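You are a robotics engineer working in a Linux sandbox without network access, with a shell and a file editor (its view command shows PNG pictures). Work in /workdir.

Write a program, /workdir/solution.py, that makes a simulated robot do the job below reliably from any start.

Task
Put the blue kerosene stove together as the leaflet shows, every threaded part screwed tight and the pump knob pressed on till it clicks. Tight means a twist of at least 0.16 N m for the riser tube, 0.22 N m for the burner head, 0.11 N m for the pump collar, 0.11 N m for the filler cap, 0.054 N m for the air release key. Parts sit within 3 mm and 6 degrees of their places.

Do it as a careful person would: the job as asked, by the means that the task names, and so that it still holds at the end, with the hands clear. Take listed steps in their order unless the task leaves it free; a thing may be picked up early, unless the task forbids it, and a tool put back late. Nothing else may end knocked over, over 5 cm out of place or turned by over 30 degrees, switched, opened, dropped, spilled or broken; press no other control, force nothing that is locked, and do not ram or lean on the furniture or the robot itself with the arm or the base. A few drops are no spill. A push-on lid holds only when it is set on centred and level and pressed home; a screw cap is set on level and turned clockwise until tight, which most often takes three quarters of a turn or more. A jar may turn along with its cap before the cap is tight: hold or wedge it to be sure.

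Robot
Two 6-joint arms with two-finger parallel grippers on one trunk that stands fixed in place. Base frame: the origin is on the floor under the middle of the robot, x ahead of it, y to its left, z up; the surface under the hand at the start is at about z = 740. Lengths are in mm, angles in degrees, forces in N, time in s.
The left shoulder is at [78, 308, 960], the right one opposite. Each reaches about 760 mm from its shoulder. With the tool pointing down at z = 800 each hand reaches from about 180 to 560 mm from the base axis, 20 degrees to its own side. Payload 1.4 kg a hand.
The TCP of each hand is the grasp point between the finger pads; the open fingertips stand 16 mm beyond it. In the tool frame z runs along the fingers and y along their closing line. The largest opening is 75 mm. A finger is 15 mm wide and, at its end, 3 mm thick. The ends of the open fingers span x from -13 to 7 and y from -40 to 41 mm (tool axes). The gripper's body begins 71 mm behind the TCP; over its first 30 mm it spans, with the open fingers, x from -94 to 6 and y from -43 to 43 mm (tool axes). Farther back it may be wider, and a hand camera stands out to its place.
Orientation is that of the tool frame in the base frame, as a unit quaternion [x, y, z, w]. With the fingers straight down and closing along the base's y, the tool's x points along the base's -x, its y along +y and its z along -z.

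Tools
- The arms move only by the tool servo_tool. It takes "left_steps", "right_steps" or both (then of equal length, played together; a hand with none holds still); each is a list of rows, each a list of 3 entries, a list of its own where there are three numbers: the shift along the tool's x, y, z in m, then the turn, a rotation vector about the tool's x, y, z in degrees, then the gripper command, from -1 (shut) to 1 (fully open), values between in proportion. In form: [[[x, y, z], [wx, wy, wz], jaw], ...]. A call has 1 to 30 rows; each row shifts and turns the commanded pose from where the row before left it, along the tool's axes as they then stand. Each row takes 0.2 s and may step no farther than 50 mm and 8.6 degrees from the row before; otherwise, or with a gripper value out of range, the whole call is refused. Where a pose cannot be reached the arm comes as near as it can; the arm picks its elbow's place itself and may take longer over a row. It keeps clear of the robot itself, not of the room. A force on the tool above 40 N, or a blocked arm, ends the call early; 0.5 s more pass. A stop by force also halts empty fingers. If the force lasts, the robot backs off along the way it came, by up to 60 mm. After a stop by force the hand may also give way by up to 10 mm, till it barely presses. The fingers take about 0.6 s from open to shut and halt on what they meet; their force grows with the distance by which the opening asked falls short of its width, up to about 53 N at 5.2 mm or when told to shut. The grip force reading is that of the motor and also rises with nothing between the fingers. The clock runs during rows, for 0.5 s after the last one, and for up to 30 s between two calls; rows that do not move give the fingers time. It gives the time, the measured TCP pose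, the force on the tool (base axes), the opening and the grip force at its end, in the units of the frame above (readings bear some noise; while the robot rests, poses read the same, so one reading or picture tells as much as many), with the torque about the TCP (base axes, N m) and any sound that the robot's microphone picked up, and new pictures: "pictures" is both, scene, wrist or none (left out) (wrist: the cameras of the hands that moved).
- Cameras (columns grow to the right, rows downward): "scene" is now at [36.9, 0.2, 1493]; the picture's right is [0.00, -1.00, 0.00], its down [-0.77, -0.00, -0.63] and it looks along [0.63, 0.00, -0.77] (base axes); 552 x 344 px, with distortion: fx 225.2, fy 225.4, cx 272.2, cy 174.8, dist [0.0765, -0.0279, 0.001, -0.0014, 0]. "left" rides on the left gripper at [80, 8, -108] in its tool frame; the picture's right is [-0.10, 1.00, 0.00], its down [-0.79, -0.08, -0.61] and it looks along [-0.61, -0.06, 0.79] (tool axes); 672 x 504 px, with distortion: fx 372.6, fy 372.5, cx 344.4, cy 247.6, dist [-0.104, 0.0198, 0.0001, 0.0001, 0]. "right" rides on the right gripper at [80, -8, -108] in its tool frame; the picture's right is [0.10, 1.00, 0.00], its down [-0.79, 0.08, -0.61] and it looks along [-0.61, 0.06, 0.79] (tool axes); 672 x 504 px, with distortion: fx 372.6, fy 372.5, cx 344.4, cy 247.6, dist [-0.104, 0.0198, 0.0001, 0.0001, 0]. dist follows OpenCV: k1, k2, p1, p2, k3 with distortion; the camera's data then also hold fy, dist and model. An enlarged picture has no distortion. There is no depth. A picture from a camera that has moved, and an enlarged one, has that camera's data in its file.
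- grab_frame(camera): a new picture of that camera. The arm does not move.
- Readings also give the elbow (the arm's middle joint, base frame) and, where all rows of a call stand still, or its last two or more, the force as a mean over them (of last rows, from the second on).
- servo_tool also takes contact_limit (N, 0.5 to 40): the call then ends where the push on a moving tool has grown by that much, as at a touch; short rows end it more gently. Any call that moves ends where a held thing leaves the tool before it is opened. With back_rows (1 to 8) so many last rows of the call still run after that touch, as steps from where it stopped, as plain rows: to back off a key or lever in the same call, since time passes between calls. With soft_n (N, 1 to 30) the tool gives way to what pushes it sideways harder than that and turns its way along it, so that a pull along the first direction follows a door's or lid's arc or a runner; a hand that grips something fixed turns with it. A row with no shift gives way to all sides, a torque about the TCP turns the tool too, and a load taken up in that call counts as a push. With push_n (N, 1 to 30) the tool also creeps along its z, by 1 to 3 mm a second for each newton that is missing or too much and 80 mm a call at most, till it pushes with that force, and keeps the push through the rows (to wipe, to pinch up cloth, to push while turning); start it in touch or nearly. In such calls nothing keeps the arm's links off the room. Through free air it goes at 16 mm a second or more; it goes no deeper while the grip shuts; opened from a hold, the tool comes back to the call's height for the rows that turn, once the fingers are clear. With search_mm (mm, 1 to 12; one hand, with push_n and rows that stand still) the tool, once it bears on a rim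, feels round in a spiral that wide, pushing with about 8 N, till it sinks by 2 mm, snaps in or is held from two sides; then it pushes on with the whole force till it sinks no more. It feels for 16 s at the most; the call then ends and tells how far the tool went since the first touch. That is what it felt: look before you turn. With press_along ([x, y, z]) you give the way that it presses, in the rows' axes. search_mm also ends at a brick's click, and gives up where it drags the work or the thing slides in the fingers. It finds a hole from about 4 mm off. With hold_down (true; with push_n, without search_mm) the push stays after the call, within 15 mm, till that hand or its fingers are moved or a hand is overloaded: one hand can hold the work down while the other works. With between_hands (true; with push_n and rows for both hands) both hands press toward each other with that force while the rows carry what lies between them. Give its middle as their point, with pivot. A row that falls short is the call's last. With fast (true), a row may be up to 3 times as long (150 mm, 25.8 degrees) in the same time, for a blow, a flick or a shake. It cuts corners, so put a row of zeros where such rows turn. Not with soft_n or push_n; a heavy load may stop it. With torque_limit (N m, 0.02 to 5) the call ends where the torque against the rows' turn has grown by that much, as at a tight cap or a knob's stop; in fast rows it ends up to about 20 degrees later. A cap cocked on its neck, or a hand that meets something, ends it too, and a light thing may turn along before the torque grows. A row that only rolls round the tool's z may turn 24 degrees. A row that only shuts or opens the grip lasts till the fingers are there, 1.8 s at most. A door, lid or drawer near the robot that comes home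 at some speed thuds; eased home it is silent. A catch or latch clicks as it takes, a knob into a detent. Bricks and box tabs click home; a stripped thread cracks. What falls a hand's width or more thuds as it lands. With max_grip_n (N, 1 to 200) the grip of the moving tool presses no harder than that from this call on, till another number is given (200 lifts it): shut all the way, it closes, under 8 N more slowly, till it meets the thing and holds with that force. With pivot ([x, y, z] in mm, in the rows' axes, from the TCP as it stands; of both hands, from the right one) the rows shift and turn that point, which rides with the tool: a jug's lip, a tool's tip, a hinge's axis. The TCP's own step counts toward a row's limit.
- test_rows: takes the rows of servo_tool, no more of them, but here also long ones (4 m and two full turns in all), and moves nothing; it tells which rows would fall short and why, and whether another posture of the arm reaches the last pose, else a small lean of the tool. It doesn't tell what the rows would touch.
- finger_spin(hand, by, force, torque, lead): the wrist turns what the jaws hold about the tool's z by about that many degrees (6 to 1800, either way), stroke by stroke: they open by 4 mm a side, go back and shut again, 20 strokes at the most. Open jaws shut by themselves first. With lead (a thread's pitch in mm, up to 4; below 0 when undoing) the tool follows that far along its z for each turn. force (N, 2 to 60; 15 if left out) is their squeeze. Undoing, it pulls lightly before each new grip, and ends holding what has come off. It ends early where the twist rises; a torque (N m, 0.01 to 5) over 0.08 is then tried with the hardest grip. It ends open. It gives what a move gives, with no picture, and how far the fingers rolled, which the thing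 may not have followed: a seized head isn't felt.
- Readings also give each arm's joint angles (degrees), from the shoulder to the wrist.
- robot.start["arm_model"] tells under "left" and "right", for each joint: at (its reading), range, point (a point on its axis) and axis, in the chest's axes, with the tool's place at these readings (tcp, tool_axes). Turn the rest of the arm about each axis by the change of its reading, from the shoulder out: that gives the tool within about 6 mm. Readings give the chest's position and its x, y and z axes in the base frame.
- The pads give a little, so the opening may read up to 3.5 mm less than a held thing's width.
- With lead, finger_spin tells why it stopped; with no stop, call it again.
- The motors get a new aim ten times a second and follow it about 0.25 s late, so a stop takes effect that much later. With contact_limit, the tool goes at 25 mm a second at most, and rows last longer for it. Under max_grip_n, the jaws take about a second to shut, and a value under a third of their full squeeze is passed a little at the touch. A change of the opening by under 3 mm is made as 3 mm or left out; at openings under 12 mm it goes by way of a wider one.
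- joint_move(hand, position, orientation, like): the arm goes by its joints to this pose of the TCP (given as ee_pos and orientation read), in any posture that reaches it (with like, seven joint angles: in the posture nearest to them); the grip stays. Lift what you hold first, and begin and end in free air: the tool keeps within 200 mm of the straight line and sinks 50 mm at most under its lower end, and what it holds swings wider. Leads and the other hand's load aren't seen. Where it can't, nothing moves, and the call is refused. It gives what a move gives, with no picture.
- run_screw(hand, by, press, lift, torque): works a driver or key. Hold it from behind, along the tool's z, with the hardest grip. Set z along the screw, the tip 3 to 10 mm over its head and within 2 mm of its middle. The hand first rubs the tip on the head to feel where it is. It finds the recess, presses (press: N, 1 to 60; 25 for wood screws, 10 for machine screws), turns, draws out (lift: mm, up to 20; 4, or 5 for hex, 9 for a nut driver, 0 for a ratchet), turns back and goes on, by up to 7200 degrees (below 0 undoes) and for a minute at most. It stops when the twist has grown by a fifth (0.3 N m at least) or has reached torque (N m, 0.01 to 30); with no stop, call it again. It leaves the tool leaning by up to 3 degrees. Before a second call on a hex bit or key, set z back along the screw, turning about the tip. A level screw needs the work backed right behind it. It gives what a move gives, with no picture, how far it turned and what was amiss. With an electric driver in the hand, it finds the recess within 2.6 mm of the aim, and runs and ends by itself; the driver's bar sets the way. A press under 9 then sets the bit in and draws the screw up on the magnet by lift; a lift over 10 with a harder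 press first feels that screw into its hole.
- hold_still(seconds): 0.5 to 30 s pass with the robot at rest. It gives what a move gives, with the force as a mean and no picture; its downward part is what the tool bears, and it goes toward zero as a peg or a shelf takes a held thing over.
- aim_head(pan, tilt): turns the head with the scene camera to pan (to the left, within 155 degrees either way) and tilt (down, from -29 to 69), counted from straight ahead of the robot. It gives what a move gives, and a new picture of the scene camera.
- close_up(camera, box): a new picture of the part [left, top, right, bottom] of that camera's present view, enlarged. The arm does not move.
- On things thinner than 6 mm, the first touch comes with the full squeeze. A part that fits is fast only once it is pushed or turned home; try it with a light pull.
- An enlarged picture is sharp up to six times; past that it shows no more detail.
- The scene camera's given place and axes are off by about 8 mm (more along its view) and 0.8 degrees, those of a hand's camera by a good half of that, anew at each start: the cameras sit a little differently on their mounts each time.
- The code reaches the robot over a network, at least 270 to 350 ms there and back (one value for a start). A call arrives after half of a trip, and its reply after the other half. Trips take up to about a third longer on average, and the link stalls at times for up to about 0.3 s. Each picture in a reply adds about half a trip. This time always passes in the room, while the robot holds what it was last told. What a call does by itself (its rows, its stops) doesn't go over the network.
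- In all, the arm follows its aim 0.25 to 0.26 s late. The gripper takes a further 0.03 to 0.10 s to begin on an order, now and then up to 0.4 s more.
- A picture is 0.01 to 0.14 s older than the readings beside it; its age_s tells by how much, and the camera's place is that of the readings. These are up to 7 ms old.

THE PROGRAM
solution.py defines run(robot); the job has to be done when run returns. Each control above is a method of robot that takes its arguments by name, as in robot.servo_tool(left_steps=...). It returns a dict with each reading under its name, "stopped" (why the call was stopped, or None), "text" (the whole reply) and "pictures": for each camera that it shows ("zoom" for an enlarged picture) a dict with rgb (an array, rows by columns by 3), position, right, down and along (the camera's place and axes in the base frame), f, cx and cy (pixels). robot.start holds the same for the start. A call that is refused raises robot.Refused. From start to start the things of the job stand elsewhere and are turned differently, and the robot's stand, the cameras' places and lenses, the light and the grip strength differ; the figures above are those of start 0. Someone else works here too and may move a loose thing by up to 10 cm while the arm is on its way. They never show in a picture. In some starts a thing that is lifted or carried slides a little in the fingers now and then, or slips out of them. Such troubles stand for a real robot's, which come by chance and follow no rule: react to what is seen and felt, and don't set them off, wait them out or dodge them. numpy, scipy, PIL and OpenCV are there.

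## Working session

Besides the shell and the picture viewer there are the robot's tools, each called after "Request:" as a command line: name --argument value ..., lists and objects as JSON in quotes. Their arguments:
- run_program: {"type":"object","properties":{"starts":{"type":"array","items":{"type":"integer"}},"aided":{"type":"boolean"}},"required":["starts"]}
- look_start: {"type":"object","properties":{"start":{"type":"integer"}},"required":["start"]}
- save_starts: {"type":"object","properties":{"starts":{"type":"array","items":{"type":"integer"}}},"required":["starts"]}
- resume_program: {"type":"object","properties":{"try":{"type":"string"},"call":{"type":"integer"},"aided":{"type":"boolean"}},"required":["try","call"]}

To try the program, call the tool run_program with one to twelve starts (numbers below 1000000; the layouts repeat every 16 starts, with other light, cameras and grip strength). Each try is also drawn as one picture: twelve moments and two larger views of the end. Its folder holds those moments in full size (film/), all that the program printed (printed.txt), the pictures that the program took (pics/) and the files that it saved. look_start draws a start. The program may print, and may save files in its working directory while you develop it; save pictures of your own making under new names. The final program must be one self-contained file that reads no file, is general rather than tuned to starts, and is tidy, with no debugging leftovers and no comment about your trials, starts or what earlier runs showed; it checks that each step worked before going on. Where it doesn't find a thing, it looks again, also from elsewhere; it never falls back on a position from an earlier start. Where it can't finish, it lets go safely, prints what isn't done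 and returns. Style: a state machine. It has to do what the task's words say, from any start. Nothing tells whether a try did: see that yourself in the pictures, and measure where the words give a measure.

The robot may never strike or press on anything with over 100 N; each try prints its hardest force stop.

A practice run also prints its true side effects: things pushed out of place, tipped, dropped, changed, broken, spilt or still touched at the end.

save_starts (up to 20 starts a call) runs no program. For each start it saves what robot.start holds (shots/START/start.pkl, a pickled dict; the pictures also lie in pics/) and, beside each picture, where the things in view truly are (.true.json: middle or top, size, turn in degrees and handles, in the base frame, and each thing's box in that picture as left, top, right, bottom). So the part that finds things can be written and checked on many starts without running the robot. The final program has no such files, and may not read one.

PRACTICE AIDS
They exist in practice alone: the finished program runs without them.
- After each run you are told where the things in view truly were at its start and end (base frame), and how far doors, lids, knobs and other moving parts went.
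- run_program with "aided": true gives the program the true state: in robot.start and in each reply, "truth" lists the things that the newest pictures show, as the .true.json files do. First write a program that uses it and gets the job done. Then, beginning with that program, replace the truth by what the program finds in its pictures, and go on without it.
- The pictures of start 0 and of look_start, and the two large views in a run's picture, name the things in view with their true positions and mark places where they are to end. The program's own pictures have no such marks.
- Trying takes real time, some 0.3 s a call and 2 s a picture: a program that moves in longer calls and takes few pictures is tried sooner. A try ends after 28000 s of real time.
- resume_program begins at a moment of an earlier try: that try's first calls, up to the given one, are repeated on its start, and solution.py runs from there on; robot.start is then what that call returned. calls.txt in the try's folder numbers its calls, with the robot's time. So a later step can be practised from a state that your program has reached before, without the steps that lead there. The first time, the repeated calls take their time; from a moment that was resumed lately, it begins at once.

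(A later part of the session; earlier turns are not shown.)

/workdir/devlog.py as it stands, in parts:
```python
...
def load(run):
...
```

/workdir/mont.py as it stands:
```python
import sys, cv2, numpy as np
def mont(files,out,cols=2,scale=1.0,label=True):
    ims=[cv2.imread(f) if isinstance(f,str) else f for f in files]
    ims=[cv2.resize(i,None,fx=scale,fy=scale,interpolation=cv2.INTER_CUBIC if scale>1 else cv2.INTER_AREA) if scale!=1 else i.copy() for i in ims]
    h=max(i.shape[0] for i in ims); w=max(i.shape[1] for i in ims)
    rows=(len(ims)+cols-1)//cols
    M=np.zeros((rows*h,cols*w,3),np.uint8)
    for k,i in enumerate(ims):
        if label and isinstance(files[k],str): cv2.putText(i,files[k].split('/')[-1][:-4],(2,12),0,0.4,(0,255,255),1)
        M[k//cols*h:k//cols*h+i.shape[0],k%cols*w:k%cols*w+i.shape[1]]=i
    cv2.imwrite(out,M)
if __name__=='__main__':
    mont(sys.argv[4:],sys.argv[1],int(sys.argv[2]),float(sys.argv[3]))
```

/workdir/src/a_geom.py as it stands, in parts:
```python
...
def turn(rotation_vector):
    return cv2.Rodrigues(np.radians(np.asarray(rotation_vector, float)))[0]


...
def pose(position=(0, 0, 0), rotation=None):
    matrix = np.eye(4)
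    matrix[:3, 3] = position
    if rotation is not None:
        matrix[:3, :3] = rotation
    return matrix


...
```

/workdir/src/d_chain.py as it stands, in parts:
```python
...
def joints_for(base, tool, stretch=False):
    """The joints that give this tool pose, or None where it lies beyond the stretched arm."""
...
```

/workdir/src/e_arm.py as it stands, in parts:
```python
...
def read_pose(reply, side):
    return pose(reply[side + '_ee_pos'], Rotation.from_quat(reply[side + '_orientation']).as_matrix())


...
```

```bash
cd /workdir; for s in 0 16; do echo "=== $s"; cut -c1-260 runs/014_start$s/out.txt; done
```

```text
=== 0
right [-0.52 -2.34  3.15] 0.6463968023125167
right 380 20 0 108.0 [ -0.61 -24.47 -10.89  -3.9    1.27   0.92] 0.79
right 320 25 70 20.6 [-0.44  0.88 -0.06 -0.59 -0.36 -0.12] 0.84
right 320 30 -70 10.0 [-4.28  3.25 -2.48 -0.18  0.54  0.25] 0.85
left [ 0.93 -1.5   5.99] 0.68023765943509
left 380 20 0 95.8 [-13.41   2.12  -7.67   1.8    1.31  -2.81] 0.79
left 320 25 70 21.3 [-0.78 -4.88  0.58 -0.56 -0.16 -0.27] 0.81
left 320 30 -70 8.5 [ 2.09 -3.82  0.64 -0.02 -0.32 -0.14] 0.83
grasp True 12.507453174645864
[ 0.67 -1.01  0.41 -0.37 -0.06 -0.07] 0.8427653250865959
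[-0.73  1.26 -5.51  0.33  0.73  0.24]
grasp True 0.8360293314772207
[-1.48 -0.97 -1.39 -0.02  0.46  0.07] 0.6576643259832973
[ -0.46  -1.98 -27.51  -1.48   2.11   0.44]
t45.8 p[461.5  78.8 782.1] F[-3.86, 1.15, 3.3] T[0.05, -0.37, 0.32] w14.8 g52.8 
t45.8 p[482.7 -48.9 888.9] F[-4.0, -2.12, 0.94] T[0.05, 0.16, -0.02] w0.0 g37.0 
0 0.05 [-0.3  0.1  2.1] [-0.  0.  4.] [-0.4 -0.2  5. ] [0. 0. 4.] 14.8 0.0 ([518.0, 37.0, 801.0], -97.0, 0, [740.0, 862.0])
1 0.05 [-1.7 -0.1  3.7] [-11.  -2.   3.] [ 0.5  0.7 -0.1] [-11.  -3. -27.] 14.8 0.0 ([518.0, 37.0, 801.0], -97.0, 0, [740.0, 862.0])
2 0.15 [-3.1 -0.2  5.2] [-10.  -1.   3.] [ 1.5  1.6 -2. ] [ -6.   1. -18.] 15.2 0.0 ([512.0, 40.0, 801.0], -94.0, 0, [740.0, 862.0])
3 0.22 [-5.9 -0.9  7.8] [-21.  -4.   4.] [ 1.1  2.  -2. ] [-7.  1. -6.] 15.2 0.0 ([509.0, 41.0, 801.0], -93.0, 0, [740.0, 862.0])
4 0.22 [-9.8 -1.8 11.2] [-33.  -7.   4.] [-1.   1.5 -1.4] [-18.  -5.  -6.] 15.2 0.0 ([507.0, 41.0, 801.0], -93.0, 0, [740.0, 862.0])
5 0.22 [-9.8 -2.  14. ] [-32.  -6.   3.] [-2.7  1.  -0.8] [-13.  -4.  -3.] 14.8 0.0 ([504.0, 42.0, 801.0], -92.0, 0, [740.0, 862.0])
6 0.23 [-9.8 -2.2 14. ] [-28.  -6.   3.] [-3.2  0.9 -0.3] [-3. -1.  0.] 14.8 0.0 ([502.0, 42.0, 801.0], -92.0, 0, [740.0, 862.0])
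7 0.24 [-9.7 -2.3 14. ] [-28.  -6.   3.] [-3.5  0.9 -0.2] [-3. -0. -0.] 14.8 0.0 ([500.0, 42.0, 801.0], -91.0, 0, [740.0, 862.0])
8 0.25 [-9.7 -2.4 14. ] [-28.  -6.   3.] [-3.6  0.9 -0.3] [-1.  0. -1.] 14.8 0.0 ([498.0, 43.0, 801.0], -91.0, 0, [740.0, 862.0])
9 0.26 [-9.7 -2.5 14. ] [-28.  -6.   3.] [-3.5  1.  -0.4] [1. 1. 0.] 14.8 0.0 ([497.0, 43.0, 801.0], -91.0, 0, [740.0, 862.0])
10 0.27 [-9.7 -2.5 14. ] [-29.  -6.   3.] [-3.5  1.  -0.5] [-1. -0. -0.] 14.8 0.0 ([496.0, 43.0, 801.0], -91.0, 0, [740.0, 862.0])
11 0.27 [-9.7 -2.6 14. ] [-29.  -6.   3.] [-3.4  1.  -0.5] [ 1. -0.  0.] 14.8 0.0 ([496.0, 43.0, 801.0], -91.0, 0, [740.0, 862.0])
12 0.27 [-9.6 -2.6 14. ] [-29.  -6.   3.] [-3.3  1.  -0.5] [ 1. -0.  0.] 14.8 0.0 ([495.0, 43.0, 801.0], -91.0, 0, [740.0, 862.0])
13 0.27 [-9.6 -2.7 14. ] [-29.  -6.   3.] [-3.   0.9 -0.5] [ 2. -0.  1.] 14.8 0.0 ([495.0, 43.0, 801.0], -90.0, 0, [740.0, 862.0])
14 0.27 [-9.6 -2.7 14. ] [-29.  -6.   3.] [-2.9  0.8 -0.4] [ 2. -0.  1.] 14.8 0.0 ([495.0, 43.0, 801.0], -90.0, 0, [740.0, 862.0])
15 0.27 [-9.6 -2.7 14. ] [-29.  -6.   3.] [-2.7  0.8 -0.5] [ 1. -0.  0.] 14.8 0.0 ([495.0, 43.0, 801.0], -90.0, 0, [740.0, 862.0])
([499.0, 44.0, 801.0], -92.0, 0, [740.0, 862.0])
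([499.0, 44.0, 801.0], -92.0, 0, [740.0, 862.0])
right 300 12 0 39.7 [ 5.02  4.87  0.27  0.06  0.36 12.4 ] 0.05
right 280 5 80 39.8 [23.16  3.49  1.08  0.05  0.23 -1.04] 0.06
right 280 5 -80 39.7 [-3.66 -3.68 -0.84 -0.28 -0.03  1.62] 0.04
[[ 0.19 -0.35 -0.2  -3.14  1.74  2.01]
 [ 0.11  0.06 -0.05  0.1   0.21  0.09]
 [ 0.   -0.22  0.17  0.13  0.06  0.  ]
 [ 0.99  0.35 -0.13 -0.07  0.02  0.66]
 [-1.39 -2.27  1.88 -0.52 -0.34  0.09]] [305.  82. 740.] [501.38 112.26 -92.  ]
pick riser tube 0 0 [ 1.78  2.58 -2.02  0.01 -0.15  0.58] 0.31
 at [ 1.69 -2.28 -4.5  -0.63  0.12  0.22]
t104.8 p[ 443.6 -178.3  776.2] F[-1.38, -1.07, 3.73] T[0.19, -0.05, 0.03] w24.7 g52.7  ([442.0, -181.0, 769.0], -75.0, 0, [740.0, 797.0])
show True
True [ 268.94   57.19 1068.83]
True [ 236.41    4.14 1052.91]
hover True
in hand [-2.64  0.02  0.34 -0.46  0.15 -1.61] 0.26 [-3.01 -0.18 38.54]
tank [-15.58  30.94  -3.74   0.     0.31  13.48] 0.05 foot-seat [ 36.2  -34.46  17.62] 1.6
 settle [-7.36 -1.13 -1.21  0.14  0.94 -0.02]
 settle [-5.94 -0.8  -3.8  -0.2   0.64 -0.03]
 settle [-2.05  2.07  1.76  0.39  0.19  0.05]
in hand [-1.02  0.19 -0.72 -0.24 -1.42 -0.89] 0.19 [-4.03  0.   37.83]
tank [-6.13 30.   -1.31 -0.16  0.1  -1.07] 0.03 foot-seat [-25.87  -2.87  10.04] 1.1
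 settle [ 3.04 -3.19  1.06 -0.42 -0.49  0.38]
 settle [ 1.5   0.46  2.69  0.17 -0.38  0.02]
 settle [ 1.42  0.66  1.92  0.21 -0.29  0.  ]
 lower 2.3000000000000007 1 0 [0.36 0.79 5.52] 0.3 t148.3 p[303.1 110.5 812.6] F[-0.3, 0.6, 1.6] T[-0.07, 0.08, -0.08] w24.7 g52.7  ([288.0, 116.0, 807.0], 55.0, 2, [777.0, 836.0]) 
 lower 2.3000000000000007 2 0.4 [-0.77 -0.97  0.51] 0.2 t152.5 p[302.1 109.  807.6] F[-0.1, 1.0, 1.7] T[0.02, 0.01, -0.08] w24.7 g53.3  ([286.0, 115.0, 801.0], 55.0, 2, [772.0, 830.0]) 
in hand [-1.43  0.58 -0.88 -0.8  -2.05 -1.01] 0.24 [-5.47  0.58 36.95]
tank [16.73 -2.36 -3.25 -0.01  0.18 17.01] 0.03 foot-seat [-3.35 34.78  3.09] 2.3
  tw 0 45 [ 0.29 -3.67  8.28 -2.56 -1.04  0.9 ] [ 5.18 15.75  4.27] 0.09 24.7 ([302.0, 137.0, 809.0], 10.0, 3, [780.0, 838.0]) 
=== 16
right [ 3.42 -1.78 -4.67] 0.7374428662994285
right 380 20 0 109.3 [ -3.02 -24.38 -11.65  -3.65   1.6    0.53] 0.81
right 320 25 70 21.8 [ 0.89  1.07  0.17 -0.57 -0.59 -0.16] 0.9
right 320 30 -70 9.6 [-3.58  4.08 -2.51  0.06  0.48  0.29] 0.88
left [-0.65 -0.6  -0.65] 0.8364850919812178
left 380 20 0 96.6 [-14.98  -0.58  -7.31   1.19   1.45  -2.96] 0.85
left 320 25 70 21.7 [-1.39 -3.41  0.16 -0.34  0.15 -0.23] 0.86
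left 320 30 -70 8.6 [ 2.03 -4.14  1.27 -0.27 -0.35 -0.39] 0.87
grasp True 12.507453174645885
[ 0.13 -1.86  0.48 -0.29 -0.11 -0.22] 0.8500663713359615
[ 2.34 -1.31  0.43 -0.3  -0.42  0.  ]
grasp True 1.6443316242667834
[ 1.88 -0.29  0.13  0.18 -0.08  0.05] 0.6686868789510507
[ 2.35 -1.53 -0.94 -0.16 -0.13 -0.08]
t46.7 p[460.7  78.6 777.7] F[-0.34, -0.52, 3.22] T[0.3, 0.2, 0.14] w14.8 g52.5 
t46.7 p[540.  -57.1 862.6] F[-9.77, -4.16, 0.18] T[-0.14, -0.36, -0.32] w21.4 g53.0 
0 0.05 [-0.3  0.2  2.4] [0. 0. 5.] [-0.7 -0.3  5.2] [0. 0. 5.] 15.0 21.4 ([518.0, 37.0, 801.0], -97.0, 0, [740.0, 862.0])
1 0.16 [-1.8  0.2  4.3] [-10.  -1.   4.] [-3.1 -1.1  7.6] [-9. -2.  5.] 14.8 21.3 ([496.0, 37.0, 801.0], -95.0, 0, [740.0, 862.0])
2 0.29 [-3.1  0.1  6.3] [-9. -1.  4.] [-6.4 -2.4 10.9] [-12.  -5.   5.] 14.8 21.1 ([457.0, 30.0, 801.0], -94.0, 0, [740.0, 862.0])
3 0.5 [-3.4  0.5  8.1] [-1.  2.  5.] [-8. -3. 13.] [-5. -2.  4.] 14.8 21.1 ([406.0, 24.0, 802.0], -93.0, 0, [740.0, 864.0])
4 0.7 [-3.1  0.9  9.4] [4. 1. 4.] [-8.4 -3.5 14. ] [ 2. -1.  4.] 14.8 21.1 ([359.0, 19.0, 803.0], -91.0, 1, [739.0, 866.0])
5 0.9 [-2.4  1.5 10.6] [6. 1. 3.] [-8.4 -3.6 14. ] [3. 0. 3.] 14.8 21.1 ([315.0, 12.0, 803.0], -90.0, 1, [739.0, 867.0])
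6 1 [-1.7  2.  11.8] [5. 2. 2.] [-8.3 -3.6 14. ] [3. 2. 3.] 14.8 21.1 ([295.0, 12.0, 804.0], -90.0, 1, [739.0, 868.0])
7 1 [-1.2  2.1 12.5] [ 4. -2.  2.] [-8.5 -3.9 14. ] [ 2. -0.  3.] 14.8 21.1 ([294.0, 12.0, 804.0], -90.0, 1, [739.0, 869.0])
([293.0, 12.0, 804.0], -90.0, 1, [739.0, 868.0])
([293.0, 14.0, 801.0], -90.0, 0, [740.0, 862.0])
left 300 12 0 39.6 [-2.88  3.46 -0.6   0.19  0.38  0.67] 0.85
left 280 5 80 3.9 [ 0.06 -0.27  0.49  0.41  0.19 -0.08] 0.79
left 280 5 -80 3.6 [-0.83 -0.21 -0.3   0.24  0.42  0.01] 0.86
[[ 0.58 -0.49  0.4  -1.94 -0.17 -1.3 ]
 [ 0.13  0.03  0.    0.1   0.18  0.08]
 [ 0.   -0.22 -0.12 -0.24  0.12  0.  ]
 [ 0.58 -0.37  0.78 -0.14 -0.03 -0.4 ]
 [ 0.84 -0.92  2.37  0.21 -0.41  0.28]] [302.61  83.67 740.  ] [293.   82.3 -90. ]
pick filler cap 0 0 [6.96 2.31 1.49 0.36 0.14 0.  ] 0.84
 at [-0.04 -0.95 -5.9  -0.47  0.27 -0.11]
t93.2 p[408.1 507.1 765.2] F[-1.59, 0.07, 3.58] T[-0.06, 0.03, 0.05] w31.2 g52.7  ([402.0, 503.0, 752.0], -73.0, 0, [740.0, 764.0])
show True
False [ 332.84  427.93 1060.74]
False [ 293.73  487.06 1042.64]
hover True
in hand [-1.1  -0.3   0.98 -0.03  0.92 -0.  ] 0.78 [-0.38 -0.27 24.64]
tank [0. 0. 0. 0. 0. 0.] 0.0 foot-seat [125.69 582.36 154.73] 8.9
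 settle [-119.29 -582.97 -145.13   -6.28    7.61   -1.92]
 settle [-105.32 -576.73 -150.19   -5.39    7.8    -2.54]
 settle [ -90.64 -568.39 -147.63   -2.9     7.12   -3.2 ]
in hand [-0.02  0.01 -0.   -0.06 -0.03  0.  ] 0.8 [-0.4  -0.26 24.64]
tank [0. 0. 0. 0. 0. 0.] 0.0 foot-seat [ 93.64 569.79 162.98] 7.7
 settle [ -76.34 -560.35 -151.5    -0.84    7.62   -3.27]
 settle [ -60.64 -553.67 -154.98    1.16    8.73   -3.8 ]
 settle [ -49.46 -547.74 -149.86    3.13    8.04   -4.  ]
 lower 4 1 0 [ 50.44 535.43 143.69] 10.7 t114.1 p[ 319.1  456.1 1015.7] F[5.7, 4.2, 3.4] T[-0.16, 0.04, 0.06] w31.0 g52.8  ([315.0, 453.0, 1004.0], -71.0, 12, [987.0, 1020.0]) 
 lower 4 2 0.4 [ 48.1  530.67 153.62] 10.9 t120.0 p[ 316.6  451.2 1025.6] F[-1.4, -1.5, -1.5] T[-0.03, 0.0, -0.01] w31.0 g52.6  ([311.0, 449.0, 1014.0], -71.0, 11, [998.0, 1030.0]) 
in hand [-0.01  0.02 -0.03 -0.23 -0.23  0.  ] 0.8 [-0.41 -0.24 24.61]
tank [ 0. -0.  0.  0.  0.  0.] 0.0 foot-seat [ 48.09 530.69 153.66] 10.8
```

```bash
cd /workdir && for s in 32 48; do echo "=== $s"; cut -c1-260 runs/014_start$s/out.txt; done
```

```text
=== 32
right [3.05 5.64 2.35] 0.6809883631814324
right 380 20 0 108.8 [ -1.58 -24.88 -10.88  -3.68   1.5    0.33] 0.82
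right 320 25 70 21.0 [ 0.2   1.2  -0.35 -0.47 -0.44 -0.13] 0.88
right 320 30 -70 9.9 [-3.91  3.66 -3.15 -0.11  0.55  0.26] 0.87
left [  0.36 -10.21   2.04] 0.7689821768923407
left 380 20 0 96.3 [-11.8   -2.04  -5.72   0.94   0.84  -3.07] 0.84
left 320 25 70 21.8 [-3.51 -4.61 -1.53 -0.34  0.63 -0.43] 0.83
left 320 30 -70 8.4 [ 2.17 -4.92  1.95 -0.29 -0.39 -0.29] 0.85
grasp True 11.53716519777706
[ 0.87 -1.06  0.11 -0.13 -0.08 -0.14] 0.8518510604334552
[-1.66  0.32 -3.23  0.46  0.55 -0.14]
grasp True 0.8360280312469968
[-1.09 -1.5  -0.39 -0.05  0.36 -0.03] 0.6231494065664224
[  6.2   10.6  -21.75  -0.44   0.27   0.92]
t47.0 p[464.4  78.8 782.2] F[-4.07, 3.78, 2.62] T[-0.24, 0.1, -0.14] w22.3 g53.3 
t47.0 p[476.5 -61.4 884. ] F[-7.32, -4.4, -0.84] T[0.06, 0.13, -0.01] w0.0 g33.4 
0 0.05 [0. 0. 1.] [0. 0. 0.] [-0. -0.  4.] [-0.  0.  0.] 22.3 0.0 ([518.0, 37.0, 801.0], -97.0, 0, [740.0, 862.0])
1 0.05 [-1.4 -0.3  1.8] [-11.  -2.  -0.] [ 0.8  1.6 -1.9] [-13.   4. -29.] 22.3 0.0 ([518.0, 37.0, 801.0], -97.0, 0, [740.0, 862.0])
2 0.13 [-2.7 -0.5  2.7] [-11.  -2.  -0.] [ 1.9  3.4 -2. ] [ -5.   8. -18.] 22.4 0.0 ([512.0, 38.0, 801.0], -94.0, 0, [740.0, 862.0])
3 0.2 [-5.1 -0.8  4.4] [-19.  -2.   0.] [ 1.4  4.2 -2. ] [-15.   0. -17.] 21.9 0.0 ([495.0, 37.0, 801.0], -87.0, 0, [740.0, 862.0])
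4 0.26 [-6.6 -0.4  5.9] [-11.   3.   1.] [ 1.1  4.1 -2. ] [-13.  -7. -17.] 21.2 0.0 ([480.0, 37.0, 801.0], -82.0, 0, [740.0, 862.0])
5 0.33 [-7.6  0.5  7.4] [-8.  7.  1.] [ 1.1  4.3 -2. ] [-12.  -6. -17.] 20.7 0.0 ([466.0, 40.0, 801.0], -77.0, 0, [740.0, 862.0])
6 0.39 [-8.5  1.5  9.1] [-7.  7.  1.] [ 1.2  4.5 -2. ] [-12.  -7. -18.] 19.6 0.0 ([450.0, 42.0, 801.0], -72.0, 0, [740.0, 862.0])
7 0.43 [-9.   2.6 10.4] [-3.  8.  1.] [ 1.6  4.5 -2. ] [-12.  -9. -20.] 18.5 0.0 ([434.0, 44.0, 801.0], -68.0, 0, [740.0, 862.0])
8 0.44 [-8.6  3.8 11.2] [3. 8. 1.] [ 1.6  4.6 -2. ] [-17. -10. -22.] 18.4 0.0 ([432.0, 45.0, 801.0], -67.0, 0, [740.0, 862.0])
9 0.44 [-8.2  4.9 11.9] [3. 7. 1.] [ 1.9  4.6 -2. ] [-16. -12. -24.] 18.4 0.0 ([431.0, 45.0, 801.0], -67.0, 0, [740.0, 862.0])
10 0.44 [-7.8  6.  12.5] [3. 8. 1.] [ 2.1  4.6 -2. ] [-16. -12. -24.] 18.2 0.0 ([431.0, 45.0, 801.0], -67.0, 0, [740.0, 862.0])
11 0.44 [-7.2  6.9 13. ] [3. 7. 1.] [ 2.2  4.5 -2. ] [-17. -12. -24.] 18.2 0.0 ([431.0, 45.0, 801.0], -67.0, 0, [740.0, 862.0])
12 0.44 [-6.5  7.6 13.5] [3. 7. 1.] [ 2.3  4.3 -2. ] [-17. -12. -24.] 18.2 0.0 ([431.0, 45.0, 801.0], -67.0, 0, [740.0, 862.0])
13 0.44 [-5.7  8.2 14. ] [3. 7. 1.] [ 2.5  4.2 -2. ] [-17. -13. -24.] 18.2 0.0 ([431.0, 46.0, 801.0], -67.0, 0, [740.0, 862.0])
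14 0.44 [-5.1  8.6 14. ] [3. 6. 0.] [ 2.6  4.1 -2. ] [-17. -12. -24.] 18.2 0.0 ([431.0, 46.0, 801.0], -67.0, 0, [740.0, 862.0])
15 0.44 [-4.4  9.  14. ] [2. 6. 0.] [ 2.7  4.  -2. ] [-17. -13. -24.] 18.2 0.0 ([431.0, 46.0, 801.0], -68.0, 0, [740.0, 863.0])
([429.0, 46.0, 801.0], -67.0, 0, [740.0, 862.0])
([429.0, 46.0, 801.0], -67.0, 0, [740.0, 862.0])
left 300 12 0 39.7 [ 36.43 -32.89  -3.31   0.25   0.66   1.41] 0.08
left 280 5 80 39.9 [ 8.54 -0.51 -1.7   0.15 -0.13  2.43] 0.03
left 280 5 -80 39.8 [26.72 10.81 -2.13 -0.01  0.05  0.61] 0.07
[[ 0.51  0.02  0.41 -2.28 -0.43 -1.15]
 [ 0.1   0.03  0.02  0.07  0.21  0.09]
 [ 0.    0.06 -0.1   0.   -0.01  0.  ]
 [ 1.68 -0.09 -2.15 -0.19  0.71 -0.4 ]
 [ 0.72  1.2   2.68  0.4  -0.22  0.25]] [305.  82. 740.] [402.31 108.87 -67.  ]
pick pump plunger 28 -20 [13.05  3.45 -2.44 -0.01  0.07 -0.  ] 0.61
 at [ 3.05  2.24  3.43 -0.15 -0.64 -0.03]
t104.4 p[420.  259.  835.3] F[-5.76, -0.01, 0.47] T[0.06, 0.11, 0.06] w4.9 g54.3  ([414.0, 254.0, 800.0], -80.0, 0, [750.0, 850.0])
show True
True [ 257.7   -64.03 1071.87]
True [ 226.7    -4.91 1054.81]
hover True
in hand [ 1.01  0.17 -4.34 -0.25 -0.39 -0.  ] 0.6 [35.93 -0.35 76.36]
tank [14.44 -4.63  0.32 -0.15  0.01 10.91] 0.05 foot-seat [-38.15  -0.57  38.53] 0.6
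 settle [-2.79  1.6  -1.46  0.2   0.38 -0.24]
 settle [-1.96  1.56  1.1  -0.17 -0.01  0.05]
 settle [ 2.72 -4.06  1.97 -0.65 -0.45  0.03]
in hand [ 0.69  0.49 -5.04  0.14 -0.88 -0.  ] 0.57 [36.62  0.14 71.32]
tank [ -8.42 -16.69   0.42  -0.07   0.03  -1.02] 0.02 foot-seat [37.15 27.68 37.25] 0.1
 settle [ 1.09 -0.51 -1.75  0.36 -0.04  0.39]
 settle [ 0.27 -0.32  1.98  0.01 -0.2  -0.08]
 lower 24 1 0 [-0.85  0.36 25.44] 0.2 t143.4 p[ 324.5 -100.7  938.1] F[0.5, -2.1, 3.0] T[0.04, 0.11, 0.02] w4.9 g52.9  ([314.0, -104.0, 905.0], -148.0, 2, [855.0, 955.0]) 
 lower 24 2 0.4 [-2.58  3.97 20.65] 0.9 t148.0 p[323.4 -98.1 933.3] F[-1.6, 2.0, 0.1] T[-0.04, -0.03, 0.05] w4.9 g53.2  ([312.0, -101.0, 900.0], -148.0, 3, [850.0, 951.0]) 
in hand [ 0.19  0.19 -2.58 -0.25  1.31 -0.  ] 0.58 [36.81  0.33 68.73]
tank [ 18.01 -38.2    0.76  -0.03   0.19  -1.08] 0.03 foot-seat [-29.66  26.69  22.72] 2.3
 lower 14 1 0.4 [-1.62  3.21  4.04] 1.4 t154.6 p[324.3 -98.9 914.5] F[0.6, -2.3, 0.1] T[-0.02, -0.03, 0.08] w4.9 g52.4  ([312.0, -104.0, 882.0], -148.0, 2, [832.0, 932.0]) 
 lower -2 1 0.4 [-1.96  1.9  -5.89] 0.8 t160.1 p[323.9 -99.4 904.6] F[-0.5, -0.1, 0.9] T[-0.04, 0.03, 0.11] w4.9 g53.2  ([312.0, -105.0, 873.0], -148.0, 2, [822.0, 923.0]) 
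released ([281.0, -39.0, 746.0], -155.0, 93, [735.0, 757.0])
=== 48
right [ 2.42 -3.92  1.53] 0.7316211396091078
right 380 20 0 108.4 [ -3.67 -26.72 -11.93  -3.8    1.71  -0.21] 0.82
right 320 25 70 21.2 [ 1.02  2.76  0.18 -0.55 -0.35 -0.02] 0.88
right 320 30 -70 9.6 [-3.53  6.57 -0.99  0.23  0.4   0.41] 0.87
left [-3.32 -0.19  2.03] 0.8009772812187861
left 380 20 0 95.7 [-10.91   0.39  -5.65   1.14   0.83  -2.6 ] 0.87
left 320 25 70 21.4 [-2.65 -5.5  -0.63 -0.67  0.38 -0.57] 0.85
left 320 30 -70 8.6 [ 2.05 -4.52  1.26 -0.2  -0.5  -0.33] 0.88
grasp True 11.537537773655473
[ 0.6  -1.83  0.23 -0.18 -0.02 -0.12] 0.8540462838894508
[-1.99 -0.66 -1.    0.05  0.23 -0.13]
grasp True 1.6443307048651832
[ 3.01 -0.35  1.38  0.16 -0.34 -0.13] 0.5964568408673104
[ 0.47  2.56 -2.93  0.13  0.32  0.37]
t46.1 p[465.1  79.  780.4] F[-7.89, 6.24, 1.71] T[-0.37, -0.15, -0.09] w22.4 g53.3 
t46.1 p[541.6 -58.8 865.1] F[-9.88, -3.81, -0.01] T[-0.17, -0.35, -0.3] w21.6 g52.7 
0 0.05 [-0.2  0.1  1.6] [0. 0. 2.] [-0.3 -0.1  4.5] [-0.  0.  2.] 22.4 21.3 ([518.0, 37.0, 801.0], -97.0, 0, [740.0, 862.0])
1 0.16 [-1.6 -0.1  2.9] [-11.  -2.   2.] [-2.3 -0.7  6.4] [-9. -2.  3.] 22.4 21.3 ([498.0, 38.0, 801.0], -93.0, 0, [740.0, 863.0])
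2 0.26 [-3.1 -0.2  4.3] [-11.  -1.   2.] [-6.3 -2.3  9.9] [-16.  -7.   2.] 22.1 21.3 ([466.0, 31.0, 801.0], -93.0, 0, [740.0, 862.0])
3 0.45 [-3.6  0.2  5.4] [-2.  3.  2.] [-8.3 -3.  12. ] [-8. -2.  2.] 22.1 21.3 ([417.0, 24.0, 801.0], -91.0, 0, [740.0, 862.0])
4 0.64 [-3.   1.1  6.4] [5. 4. 3.] [-8.8 -3.2 13. ] [0. 0. 3.] 22.1 21.3 ([370.0, 20.0, 801.0], -90.0, 0, [740.0, 862.0])
5 0.82 [-2.1  1.9  7.3] [8. 3. 3.] [-8.7 -3.5 13.5] [ 3. -0.  3.] 22.1 21.3 ([330.0, 16.0, 802.0], -89.0, 0, [740.0, 864.0])
6 1 [-1.2  2.4  7.7] [7. 1. 1.] [-8.3 -3.7 13.9] [ 4. -0.  2.] 22.1 21.3 ([293.0, 12.0, 803.0], -88.0, 1, [739.0, 866.0])
7 1 [-0.6  2.7  8.2] [4. 0. 1.] [-8.3 -3.9 14. ] [ 2. -0.  2.] 22.1 21.3 ([293.0, 12.0, 803.0], -88.0, 1, [739.0, 866.0])
([293.0, 12.0, 802.0], -88.0, 1, [739.0, 865.0])
([293.0, 12.0, 801.0], -88.0, 0, [740.0, 862.0])
left 300 12 0 39.9 [-2.65  2.01 -0.45  0.1   0.26  2.69] 0.85
left 280 5 80 4.3 [ 0.8   0.47  0.36  0.66  0.24 -0.13] 0.8
left 280 5 -80 3.8 [-1.66 -0.81 -0.43  0.19  0.57  0.07] 0.82
[[ 0.46 -0.37  0.39 -2.29 -0.17 -1.41]
 [ 0.13  0.04  0.03  0.09  0.18  0.09]
 [ 0.   -0.24 -0.22 -0.37  0.12  0.  ]
 [ 0.85 -0.42  0.22  0.22  0.61 -0.43]
 [ 0.95  0.36  3.38  0.3  -0.4   0.22]] [300.45  82.02 740.  ] [290.62  80.26 -88.  ]
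pick leg 0 0 [ 2.56 -1.42  0.02 -0.1   0.02 -0.77] 0.06
 at [  4.51   3.23 -28.19   0.5    0.77   0.89]
t105.8 p[403.6 299.1 920.5] F[1.86, -0.24, 19.77] T[-0.14, 0.02, -0.05] w0.0 g41.4  None
show True
True [ 268.1   -66.79 1060.82]
True [ 230.1   -11.79 1043.78]
hover True
in hand [-0.16 -4.32  0.76  1.17  0.11  2.71] 0.27 [ -4.11  -0.4  172.07]
tank [-2.01 -0.33  0.32 -0.06  0.31 -0.04] 0.84 foot-seat [-1.58 -0.18 38.07] 0.9
 settle [ 0.32  0.08  2.57 -0.19 -0.63  0.2 ]
in hand [-0.89 -2.17  1.18  0.93 -0.37  0.6 ] 0.24 [ -5.    -2.57 173.25]
tank [-0.17 -0.75  0.39 -0.21  0.14  0.1 ] 0.82 foot-seat [-0.79  0.16 35.06] 0.4
 settle [ 1.22 -0.84  1.53  0.05  0.04  0.29]
 settle [-0.3   1.09 -0.24  0.03  0.02 -0.03]
 settle [ 0.1  -0.17 -0.47  0.01  0.01  0.  ]
 lower 27.799999999999997 1 0 [-1.26  1.66 26.31] 0.3 t143.4 p[227.8  38.8 949.2] F[-0.7, -0.3, 3.4] T[0.07, 0.08, 0.02] w0.0 g40.8  None 
 lower 27.799999999999997 2 0.4 [ 2.74  0.89 26.32] 0.4 t147.7 p[230.5  37.6 949.2] F[-3.1, 3.2, -2.1] T[-0.01, -0.05, 0.05] w0.0 g41.3  None 
in hand [ 2.35  1.87 -1.25 -0.09  1.02 -0.34] 0.25 [ -2.65  -0.7  172.  ]
tank [-1.69 -0.41  0.13 -0.03  0.16  0.03] 0.81 foot-seat [ 1.18  1.1  27.53] 0.6
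 lower 17.799999999999997 1 0.4 [ 1.01  5.8  14.2 ] 0.7 t154.4 p[230.6  40.  935.7] F[-0.1, -0.1, 1.6] T[-0.03, 0.02, -0.04] w0.0 g40.5  None 
 lower 1.7999999999999972 1 0.4 [ 0.05  4.76 -1.14] 0.6 t159.9 p[229.2  38.9 920.4] F[0.3, 0.1, 2.2] T[-0.01, 0.02, -0.02] w0.0 g41.4  None 
released None
```

View /workdir/runs/014_start16/film.png

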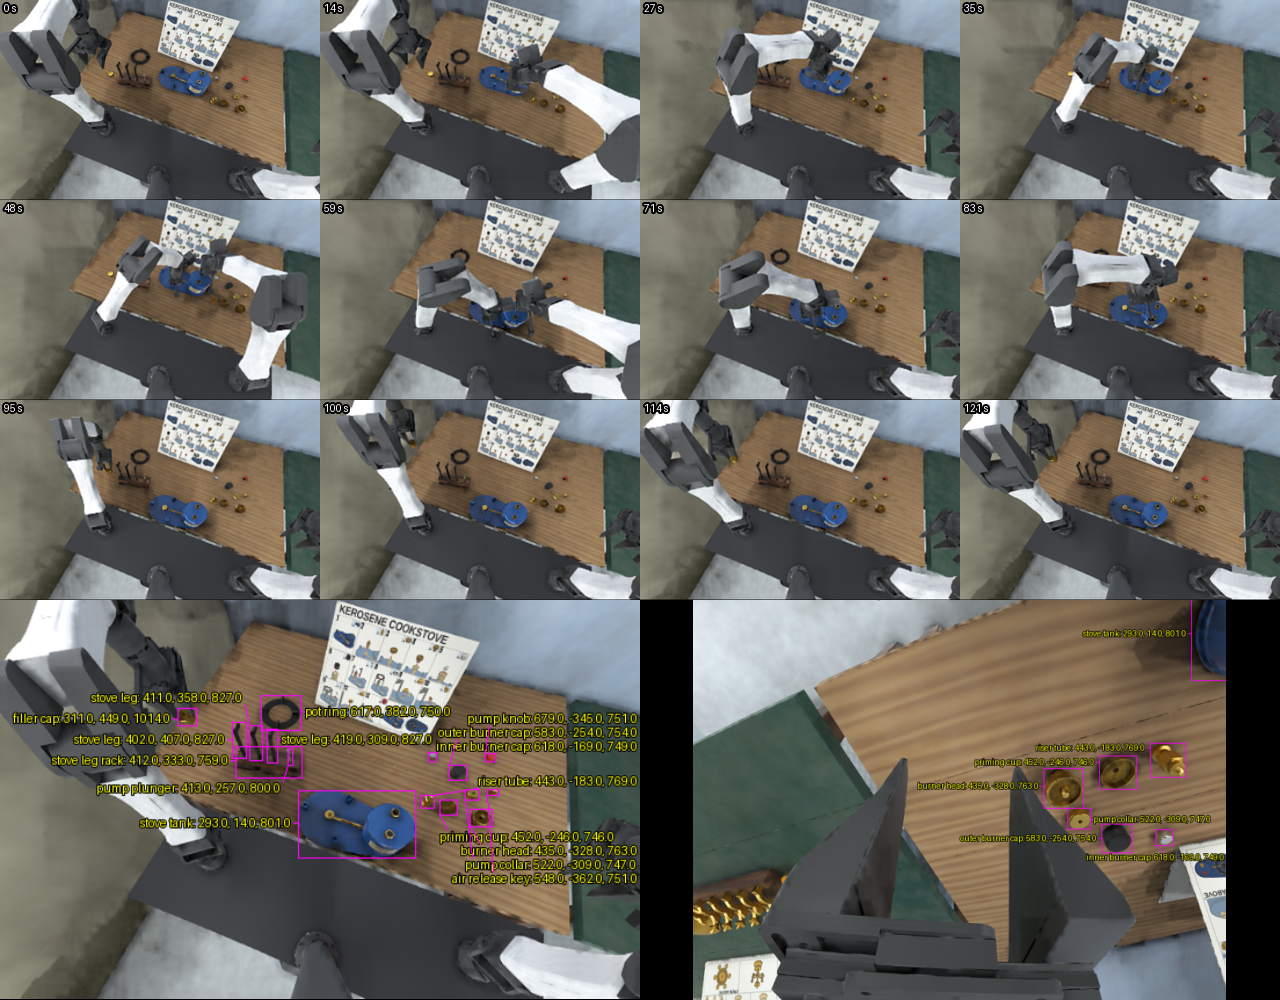

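```bash
cd /workdir && cat > /tmp/show.py <<'E'
import sys,pickle
sys.path.insert(0,'/workdir')
d=sys.argv[1]; a,b=int(sys.argv[2]),int(sys.argv[3]); side=sys.argv[4]
with open(f'/workdir/runs/{d}/log.pkl','rb') as f:
    while True:
        try: n,k,r=pickle.load(f)
        except EOFError: break
        if a<=r['call']<=b and not n.startswith('note'):
            rows=k.get(side+'_steps')
            print(r['call'],n,len(rows) if rows else '',{x:y for x,y in k.items() if 'steps' not in x},r.get('time_s'),r.get(side+'_ee_pos'),r.get(side+'_joint angles'),r.get('stopped'),[p['file'][-12:] for p in r.get('pictures',{}).values()])
            if len(sys.argv)>5: print('   ',r['text'][:int(sys.argv[5])])
E
python3 /tmp/show.py 014_start16 38 56 left 330 | cut -c1-420
```

```text
38 servo_tool 9 {'fast': True} 73.5 [267.3, 43.1, 954.7] [51.0, 12.5, 0.0, 95.5, 61.3, 89.5, -1.2] None []
    time_s: 73.5
left_ee_pos: [267.3, 43.1, 954.7]
left_orientation: [0.438, 0.894, -0.043, 0.082]
left_wrist_force: [-0.1, -1.7, -3.5]
left_wrist_torque: [-0.04, -0.12, 0.06]
left_grip_width: 74.8
left_grip_force: 0.0
left_joint angles: [51.0, 12.5, 0.0, 95.5, 61.3, 89.5, -1.2]
left_elbow: [108.8, 240.1, 1218.0]
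right_ee_pos: [246.
39 grab_frame  {'camera': 'left'} None None None None ['/p/014_l.png']
    taken
40 servo_tool 9 {'fast': True} 77.5 [305.1, 46.5, 931.0] [48.1, 17.2, 0.0, 94.7, 66.0, 79.7, -84.4] None []
    time_s: 77.5
left_ee_pos: [305.1, 46.5, 931.0]
left_orientation: [0.912, 0.399, -0.08, 0.045]
left_wrist_force: [-5.8, 4.5, -2.3]
left_wrist_torque: [-0.01, -0.16, 0.04]
left_grip_width: 74.8
left_grip_force: 0.0
left_joint angles: [48.1, 17.2, 0.0, 94.7, 66.0, 79.7, -84.4]
left_elbow: [125.0, 226.8, 1211.9]
right_ee_pos: [246.9
41 grab_frame  {'camera': 'left'} None None None None ['/p/015_l.png']
    taken
42 servo_tool 15 {'fast': True} 82.7 [269.6, 4.5, 935.5] [52.4, 19.0, 0.0, 91.4, 66.7, 99.8, 80.4] None []
    time_s: 82.7
left_ee_pos: [269.6, 4.5, 935.5]
left_orientation: [-0.242, 0.966, 0.01, 0.089]
left_wrist_force: [-3.7, 5.3, -2.6]
left_wrist_torque: [-0.12, 0.01, -0.05]
left_grip_width: 74.8
left_grip_force: 0.1
left_joint angles: [52.4, 19.0, 0.0, 91.4, 66.7, 99.8, 80.4]
left_elbow: [124.9, 216.0, 1209.8]
right_ee_pos: [247.3, 
43 grab_frame  {'camera': 'left'} None None None None ['/p/016_l.png']
    taken
44 servo_tool 19 {'fast': True} 88.7 [397.2, 504.3, 797.3] [-30.9, 47.6, 0.0, 80.0, 54.2, 90.2, -1.9] None []
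    time_s: 88.7
left_ee_pos: [397.2, 504.3, 797.3]
left_orientation: [-0.251, 0.968, -0.003, -0.015]
left_wrist_force: [1.8, 2.0, 1.3]
left_wrist_torque: [0.02, 0.15, 0.03]
left_grip_width: 56.9
left_grip_force: 0.1
left_joint angles: [-30.9, 47.6, 0.0, 80.0, 54.2, 90.2, -1.9]
left_elbow: [244.0, 410.0, 1137.8]
right_ee_pos: [247.7
45 close_up  {'camera': 'left', 'box': [120, 14, 540, 329]} None None None None ['p/017_lz.png']
    1.48 times; it has an f, cx and cy of its own
46 servo_tool 6 {'fast': False} 91.5 [404.5, 500.2, 762.1] [-29.9, 52.0, 0.0, 80.5, 49.1, 90.1, -1.9] None []
    time_s: 91.5
left_ee_pos: [404.5, 500.2, 762.1]
left_orientation: [-0.242, 0.97, -0.002, -0.014]
left_wrist_force: [-0.7, 0.0, 3.3]
left_wrist_torque: [0.03, 0.14, 0.04]
left_grip_width: 56.9
left_grip_force: 0.0
left_joint angles: [-29.9, 52.0, 0.0, 80.5, 49.1, 90.1, -1.9]
left_elbow: [258.0, 414.0, 1122.0]
right_ee_pos: [247.9
47 servo_tool 3 {} 93.2 [404.6, 500.1, 761.9] [-29.9, 52.1, 0.0, 80.5, 49.1, 90.1, -2.0] None []
    time_s: 93.2
left_ee_pos: [404.6, 500.1, 761.9]
left_orientation: [-0.241, 0.97, -0.003, -0.014]
left_wrist_force: [-1.3, 0.1, 4.5]
left_mean force: [-1.59, 0.07, 3.58]
left_wrist_torque: [-0.06, 0.03, 0.05]
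left_grip_width: 31.2
left_grip_force: 52.7
left_joint angles: [-29.9, 52.1, 0.0, 80.5, 49.1, 90.1, -2.0]
left_elbow: [258
48 servo_tool 4 {'fast': False} 94.8 [404.5, 500.9, 798.1] [-29.9, 48.6, 0.0, 78.0, 55.2, 90.4, -1.8] None []
    time_s: 94.8
left_ee_pos: [404.5, 500.9, 798.1]
left_orientation: [-0.243, 0.97, -0.001, -0.016]
left_wrist_force: [-0.5, 0.0, -4.6]
left_wrist_torque: [-0.03, -0.1, -0.07]
left_grip_width: 31.2
left_grip_force: 53.1
left_joint angles: [-29.9, 48.6, 0.0, 78.0, 55.2, 90.4, -1.8]
left_elbow: [249.0, 409.0, 1134.9]
right_ee_pos: [2
49 servo_tool 20 {'fast': True} 97.0 [393.9, 492.6, 1022.9] [-29.5, 30.9, 0.0, 54.2, 86.6, 90.6, -1.5] None []
    time_s: 97.0
left_ee_pos: [393.9, 492.6, 1022.9]
left_orientation: [-0.242, 0.968, 0.024, 0.068]
left_wrist_force: [-2.0, -0.3, -3.4]
left_wrist_torque: [0.01, -0.08, -0.03]
left_grip_width: 31.2
left_grip_force: 53.0
left_joint angles: [-29.5, 30.9, 0.0, 54.2, 86.6, 90.6, -1.5]
left_elbow: [194.9, 377.1, 1186.9]
left hand out o
50 servo_tool  {'fast': True} 98.6 [392.6, 491.9, 1023.3] [-29.5, 30.9, 0.0, 54.2, 87.0, 90.6, -1.5] None []
    time_s: 98.6
left_ee_pos: [392.6, 491.9, 1023.3]
left_orientation: [-0.242, 0.968, 0.023, 0.065]
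left_wrist_force: [-0.9, 0.2, -2.4]
left_wrist_torque: [-0.01, -0.11, -0.04]
left_grip_width: 31.2
left_grip_force: 52.7
left_joint angles: [-29.5, 30.9, 0.0, 54.2, 87.0, 90.6, -1.5]
left_elbow: [194.9, 377.1, 1186.9]
right_ee_pos: [
51 servo_tool 23 {'fast': True} 99.8 [391.1, 494.3, 1023.5] [-29.8, 30.8, 0.0, 54.3, 87.0, 91.1, -1.4] None []
    time_s: 99.8
left_ee_pos: [391.1, 494.3, 1023.5]
left_orientation: [-0.245, 0.967, 0.028, 0.064]
left_wrist_force: [3.7, 2.5, 0.5]
left_wrist_torque: [-0.02, -0.09, -0.09]
left_grip_width: 31.2
left_grip_force: 52.8
left_joint angles: [-29.8, 30.8, 0.0, 54.3, 87.0, 91.1, -1.4]
left_elbow: [194.9, 377.1, 1186.9]
left hand out of 
52 close_up  {'camera': 'left', 'box': [188, 108, 493, 337]} None None None None ['p/018_lz.png']
    2.13 times; it has an f, cx and cy of its own
53 grab_frame  {'camera': 'left'} None None None None ['/p/019_l.png']
    taken
54 servo_tool 11 {'fast': True} 102.5 [387.6, 497.7, 1029.3] [-30.2, 29.9, 0.0, 54.4, 86.9, 91.7, -1.5] None []
    time_s: 102.5
left_ee_pos: [387.6, 497.7, 1029.3]
left_orientation: [-0.248, 0.966, 0.035, 0.07]
left_wrist_force: [4.8, 2.7, 0.2]
left_wrist_torque: [0.1, -0.08, 0.03]
left_grip_width: 31.2
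left_grip_force: 52.1
left_joint angles: [-30.2, 29.9, 0.0, 54.4, 86.9, 91.7, -1.5]
left_elbow: [191.0, 375.9, 1188.9]
left hand out of rea
55 servo_tool 11 {'fast': True} 103.8 [374.8, 491.0, 1034.3] [-30.9, 26.2, 0.0, 58.6, 86.4, 90.4, -1.5] None []
    time_s: 103.8
left_ee_pos: [374.8, 491.0, 1034.3]
left_orientation: [-0.254, 0.964, 0.025, 0.073]
left_wrist_force: [6.3, 3.9, 3.1]
left_wrist_torque: [0.13, -0.08, 0.09]
left_grip_width: 31.2
left_grip_force: 52.9
left_joint angles: [-30.9, 26.2, 0.0, 58.6, 86.4, 90.4, -1.5]
left_elbow: [177.0, 370.0, 1197.0]
left hand out of r
56 servo_tool 11 {'fast': True} 105.1 [360.1, 483.0, 1032.1] [-31.8, 23.5, 0.0, 63.3, 86.4, 88.5, -1.7] None []
    time_s: 105.1
left_ee_pos: [360.1, 483.0, 1032.1]
left_orientation: [-0.259, 0.964, 0.005, 0.061]
left_wrist_force: [3.2, 0.9, -0.7]
left_wrist_torque: [0.08, -0.08, 0.08]
left_grip_width: 31.0
left_grip_force: 52.7
left_joint angles: [-31.8, 23.5, 0.0, 63.3, 86.4, 88.5, -1.7]
left_elbow: [166.1, 365.9, 1202.2]
left hand out of 
```

```bash
cd /workdir && python3 - <<'E'
import pickle,sys
sys.path.insert(0,'src')
from e_arm import *
np.set_printoptions(precision=1,suppress=True,linewidth=170)
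L=[]
with open('runs/014_start16/log.pkl','rb') as f:
    while True:
        try: L.append(pickle.load(f))
        except EOFError: break
T=read_pose(L[0][2],'left'); base=vec(59.9,299.9,960.1)
for n,k,r in L:
    if n=='servo_tool' and 'left_steps' in k:
        for i,(s,w,j) in enumerate(k['left_steps']):
            T=T@pose(np.array(s)*1000,turn(w))
            if r['call']==49: print(i,T[:3,3],joints_for(base,T))
    if r['call'] in(49,51) and n=='servo_tool': print([l for l in r['text'].split('\n') if not l.startswith(('left_','right_'))]); print([x for x in r if x not in('text','truth')])
print(L[0][2]['arm_model']['left']['range'])
E
```

```text
0 [406.9 504.2 863. ] [29.8 43.1 72.  65.1  1.3  1.2]
1 [410.2 506.1 908.4] [29.8 40.  66.6 71.3  1.3  1.2]
2 [408.3 505.  953.9] [29.8 36.8 61.2 77.5  1.3  1.2]
3 [401.1 500.8 998.6] [29.8 33.6 55.8 83.6  1.3  1.2]
4 [ 388.9  493.8 1041.7] [29.8 30.5 50.4 89.8  1.3  1.1]
5 [ 438.4  459.6 1037.4] [23.2 26.7 57.7 77.2 -1.6  2.9]
6 [ 455.9  416.2 1039.2] [17.  23.  63.4 71.7 -2.4  3.4]
7 [ 467.5  370.7 1040.7] [10.7 19.2 69.1 66.2 -3.2  3.9]
8 [ 473.1  324.  1042.1] [ 4.5 15.5 74.8 60.7 -4.   4.4]
9 [ 472.3  277.  1043.2] [-1.8 11.7 80.5 55.2 -4.8  4.9]
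10 [ 465.4  230.6 1044. ] [-8.   7.9 86.2 49.7 -5.6  5.3]
11 [ 452.5  185.7 1044.5] [-14.3   4.2  91.9  44.2  -6.4   5.8]
12 [ 433.8  143.1 1044.7] [-20.5   0.4  97.6  38.7  -7.2   6.3]
13 [ 409.8  103.5 1044.5] [-26.7  -3.3 103.3  33.2  -8.    6.8]
14 [ 381.1   67.8 1044. ] [-33.   -7.1 109.   27.7  -8.7   7.2]
15 [ 348.1   36.5 1043. ] [-39.2 -10.9 114.7  22.3  -9.5   7.7]
16 [ 311.7   10.1 1041.6] [-45.5 -14.6 120.4  16.8 -10.3   8.2]
17 [ 311.4   11.5 1009.5] [-45.5 -11.1 121.6  17.2 -10.    8. ]
18 [ 310.3   12.6 1008.1] [-45.5 -11.1 121.6  17.7 -10.    8. ]
19 [ 310.3   12.6 1008.1] [-45.5 -11.1 121.6  17.7 -10.    8. ]
['time_s: 97.0', 'left hand out of reach, approached as far as the arm can: row 5 (row 5: joint 4 at its end (1 is at the shoulder); short by 10.0 mm and 0.0 degrees)', "left joints allow a turn about the tool's z of: [120.0, -120.0]", 'chest position: [-0.2, -0.1, 960.0]', 'chest axes: [[1.0, 0.0, 0.0], [0.0, 1.0, 0.0], [0.0, 0.0, 1.0]]', 'head pan, tilt: [20.3, 65.8]']
['stopped', 'time_s', 'left_ee_pos', 'left_orientation', 'left_wrist_force', 'left_wrist_torque', 'left_grip_width', 'left_grip_force', 'left_joint angles', 'left_elbow', 'left hand out of reach, approached as far as the arm can', 'right_ee_pos', 'right_orientation', 'right_wrist_force', 'right_wrist_torque', 'right_grip_width', 'right_grip_force', 'right_joint angles', 'right_elbow', "left joints allow a turn about the tool's z of", 'chest position', 'chest axes', 'head pan, tilt', 'real', 'pictures', 'call']
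['time_s: 99.8', 'left hand out of reach, approached as far as the arm can: row 1 (row 1: joint 4 at its end (1 is at the shoulder); short by 123.0 mm and 22.0 degrees)', "left joints allow a turn about the tool's z of: [120.0, -120.0]", 'chest position: [-0.2, -0.1, 960.0]', 'chest axes: [[1.0, 0.0, 0.0], [0.0, 1.0, 0.0], [0.0, 0.0, 1.0]]', 'head pan, tilt: [20.3, 65.8]']
['stopped', 'time_s', 'left_ee_pos', 'left_orientation', 'left_wrist_force', 'left_wrist_torque', 'left_grip_width', 'left_grip_force', 'left_joint angles', 'left_elbow', 'left hand out of reach, approached as far as the arm can', 'right_ee_pos', 'right_orientation', 'right_wrist_force', 'right_wrist_torque', 'right_grip_width', 'right_grip_force', 'right_joint angles', 'right_elbow', "left joints allow a turn about the tool's z of", 'chest position', 'chest axes', 'head pan, tilt', 'real', 'pictures', 'call']
[[-148.0, 173.0], [-88.0, 118.0], [0.0, 0.0], [2.0, 175.0], [-88.0, 88.0], [2.0, 178.0], [-118.0, 118.0]]
```

```bash
cd /workdir && ls runs/014_start48/p runs/014_start32/p runs/014_start0/p | tr '\n' ' '; python3 mont.py v/a.png 3 0.62 runs/014_start48/p/01[7-9]*.png runs/014_start48/p/02[0-5]*.png
```

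```text
runs/014_start0/p: 001_s.png 002_r.png 003_l.png 004_r.png 005_r.png 006_r.png 007_r.png 008_l.png 009_l.png 010_l.png 011_l.png 012_l.png 013_r.png 014_r.png 015_r.png 016_r.png 017_rz.png 018_lz.png 019_lz.png 020_rz.png 021_r.png 022_rz.png 023_r.png 024_rz.png 025_r.png  runs/014_start32/p: 001_s.png 002_r.png 003_l.png 004_r.png 005_r.png 006_r.png 007_r.png 008_l.png 009_l.png 010_l.png 011_l.png 012_l.png 013_r.png 014_l.png 015_l.png 016_l.png 017_lz.png 018_rz.png 019_rz.png 020_lz.png 021_l.png 022_lz.png 023_l.png 024_lz.png 025_l.png 026_lz.png  runs/014_start48/p: 001_s.png 002_r.png 003_l.png 004_r.png 005_r.png 006_r.png 007_r.png 008_l.png 009_l.png 010_l.png 011_l.png 012_l.png 013_r.png 014_l.png 015_l.png 016_l.png 017_lz.png 018_lz.png 019_lz.png 020_lz.png 021_lz.png 022_lz.png 023_rz.png 024_rz.png 025_lz.png 026_l.png 027_lz.png 028_l.png 029_lz.png 030_l.png 031_lz.png 
```

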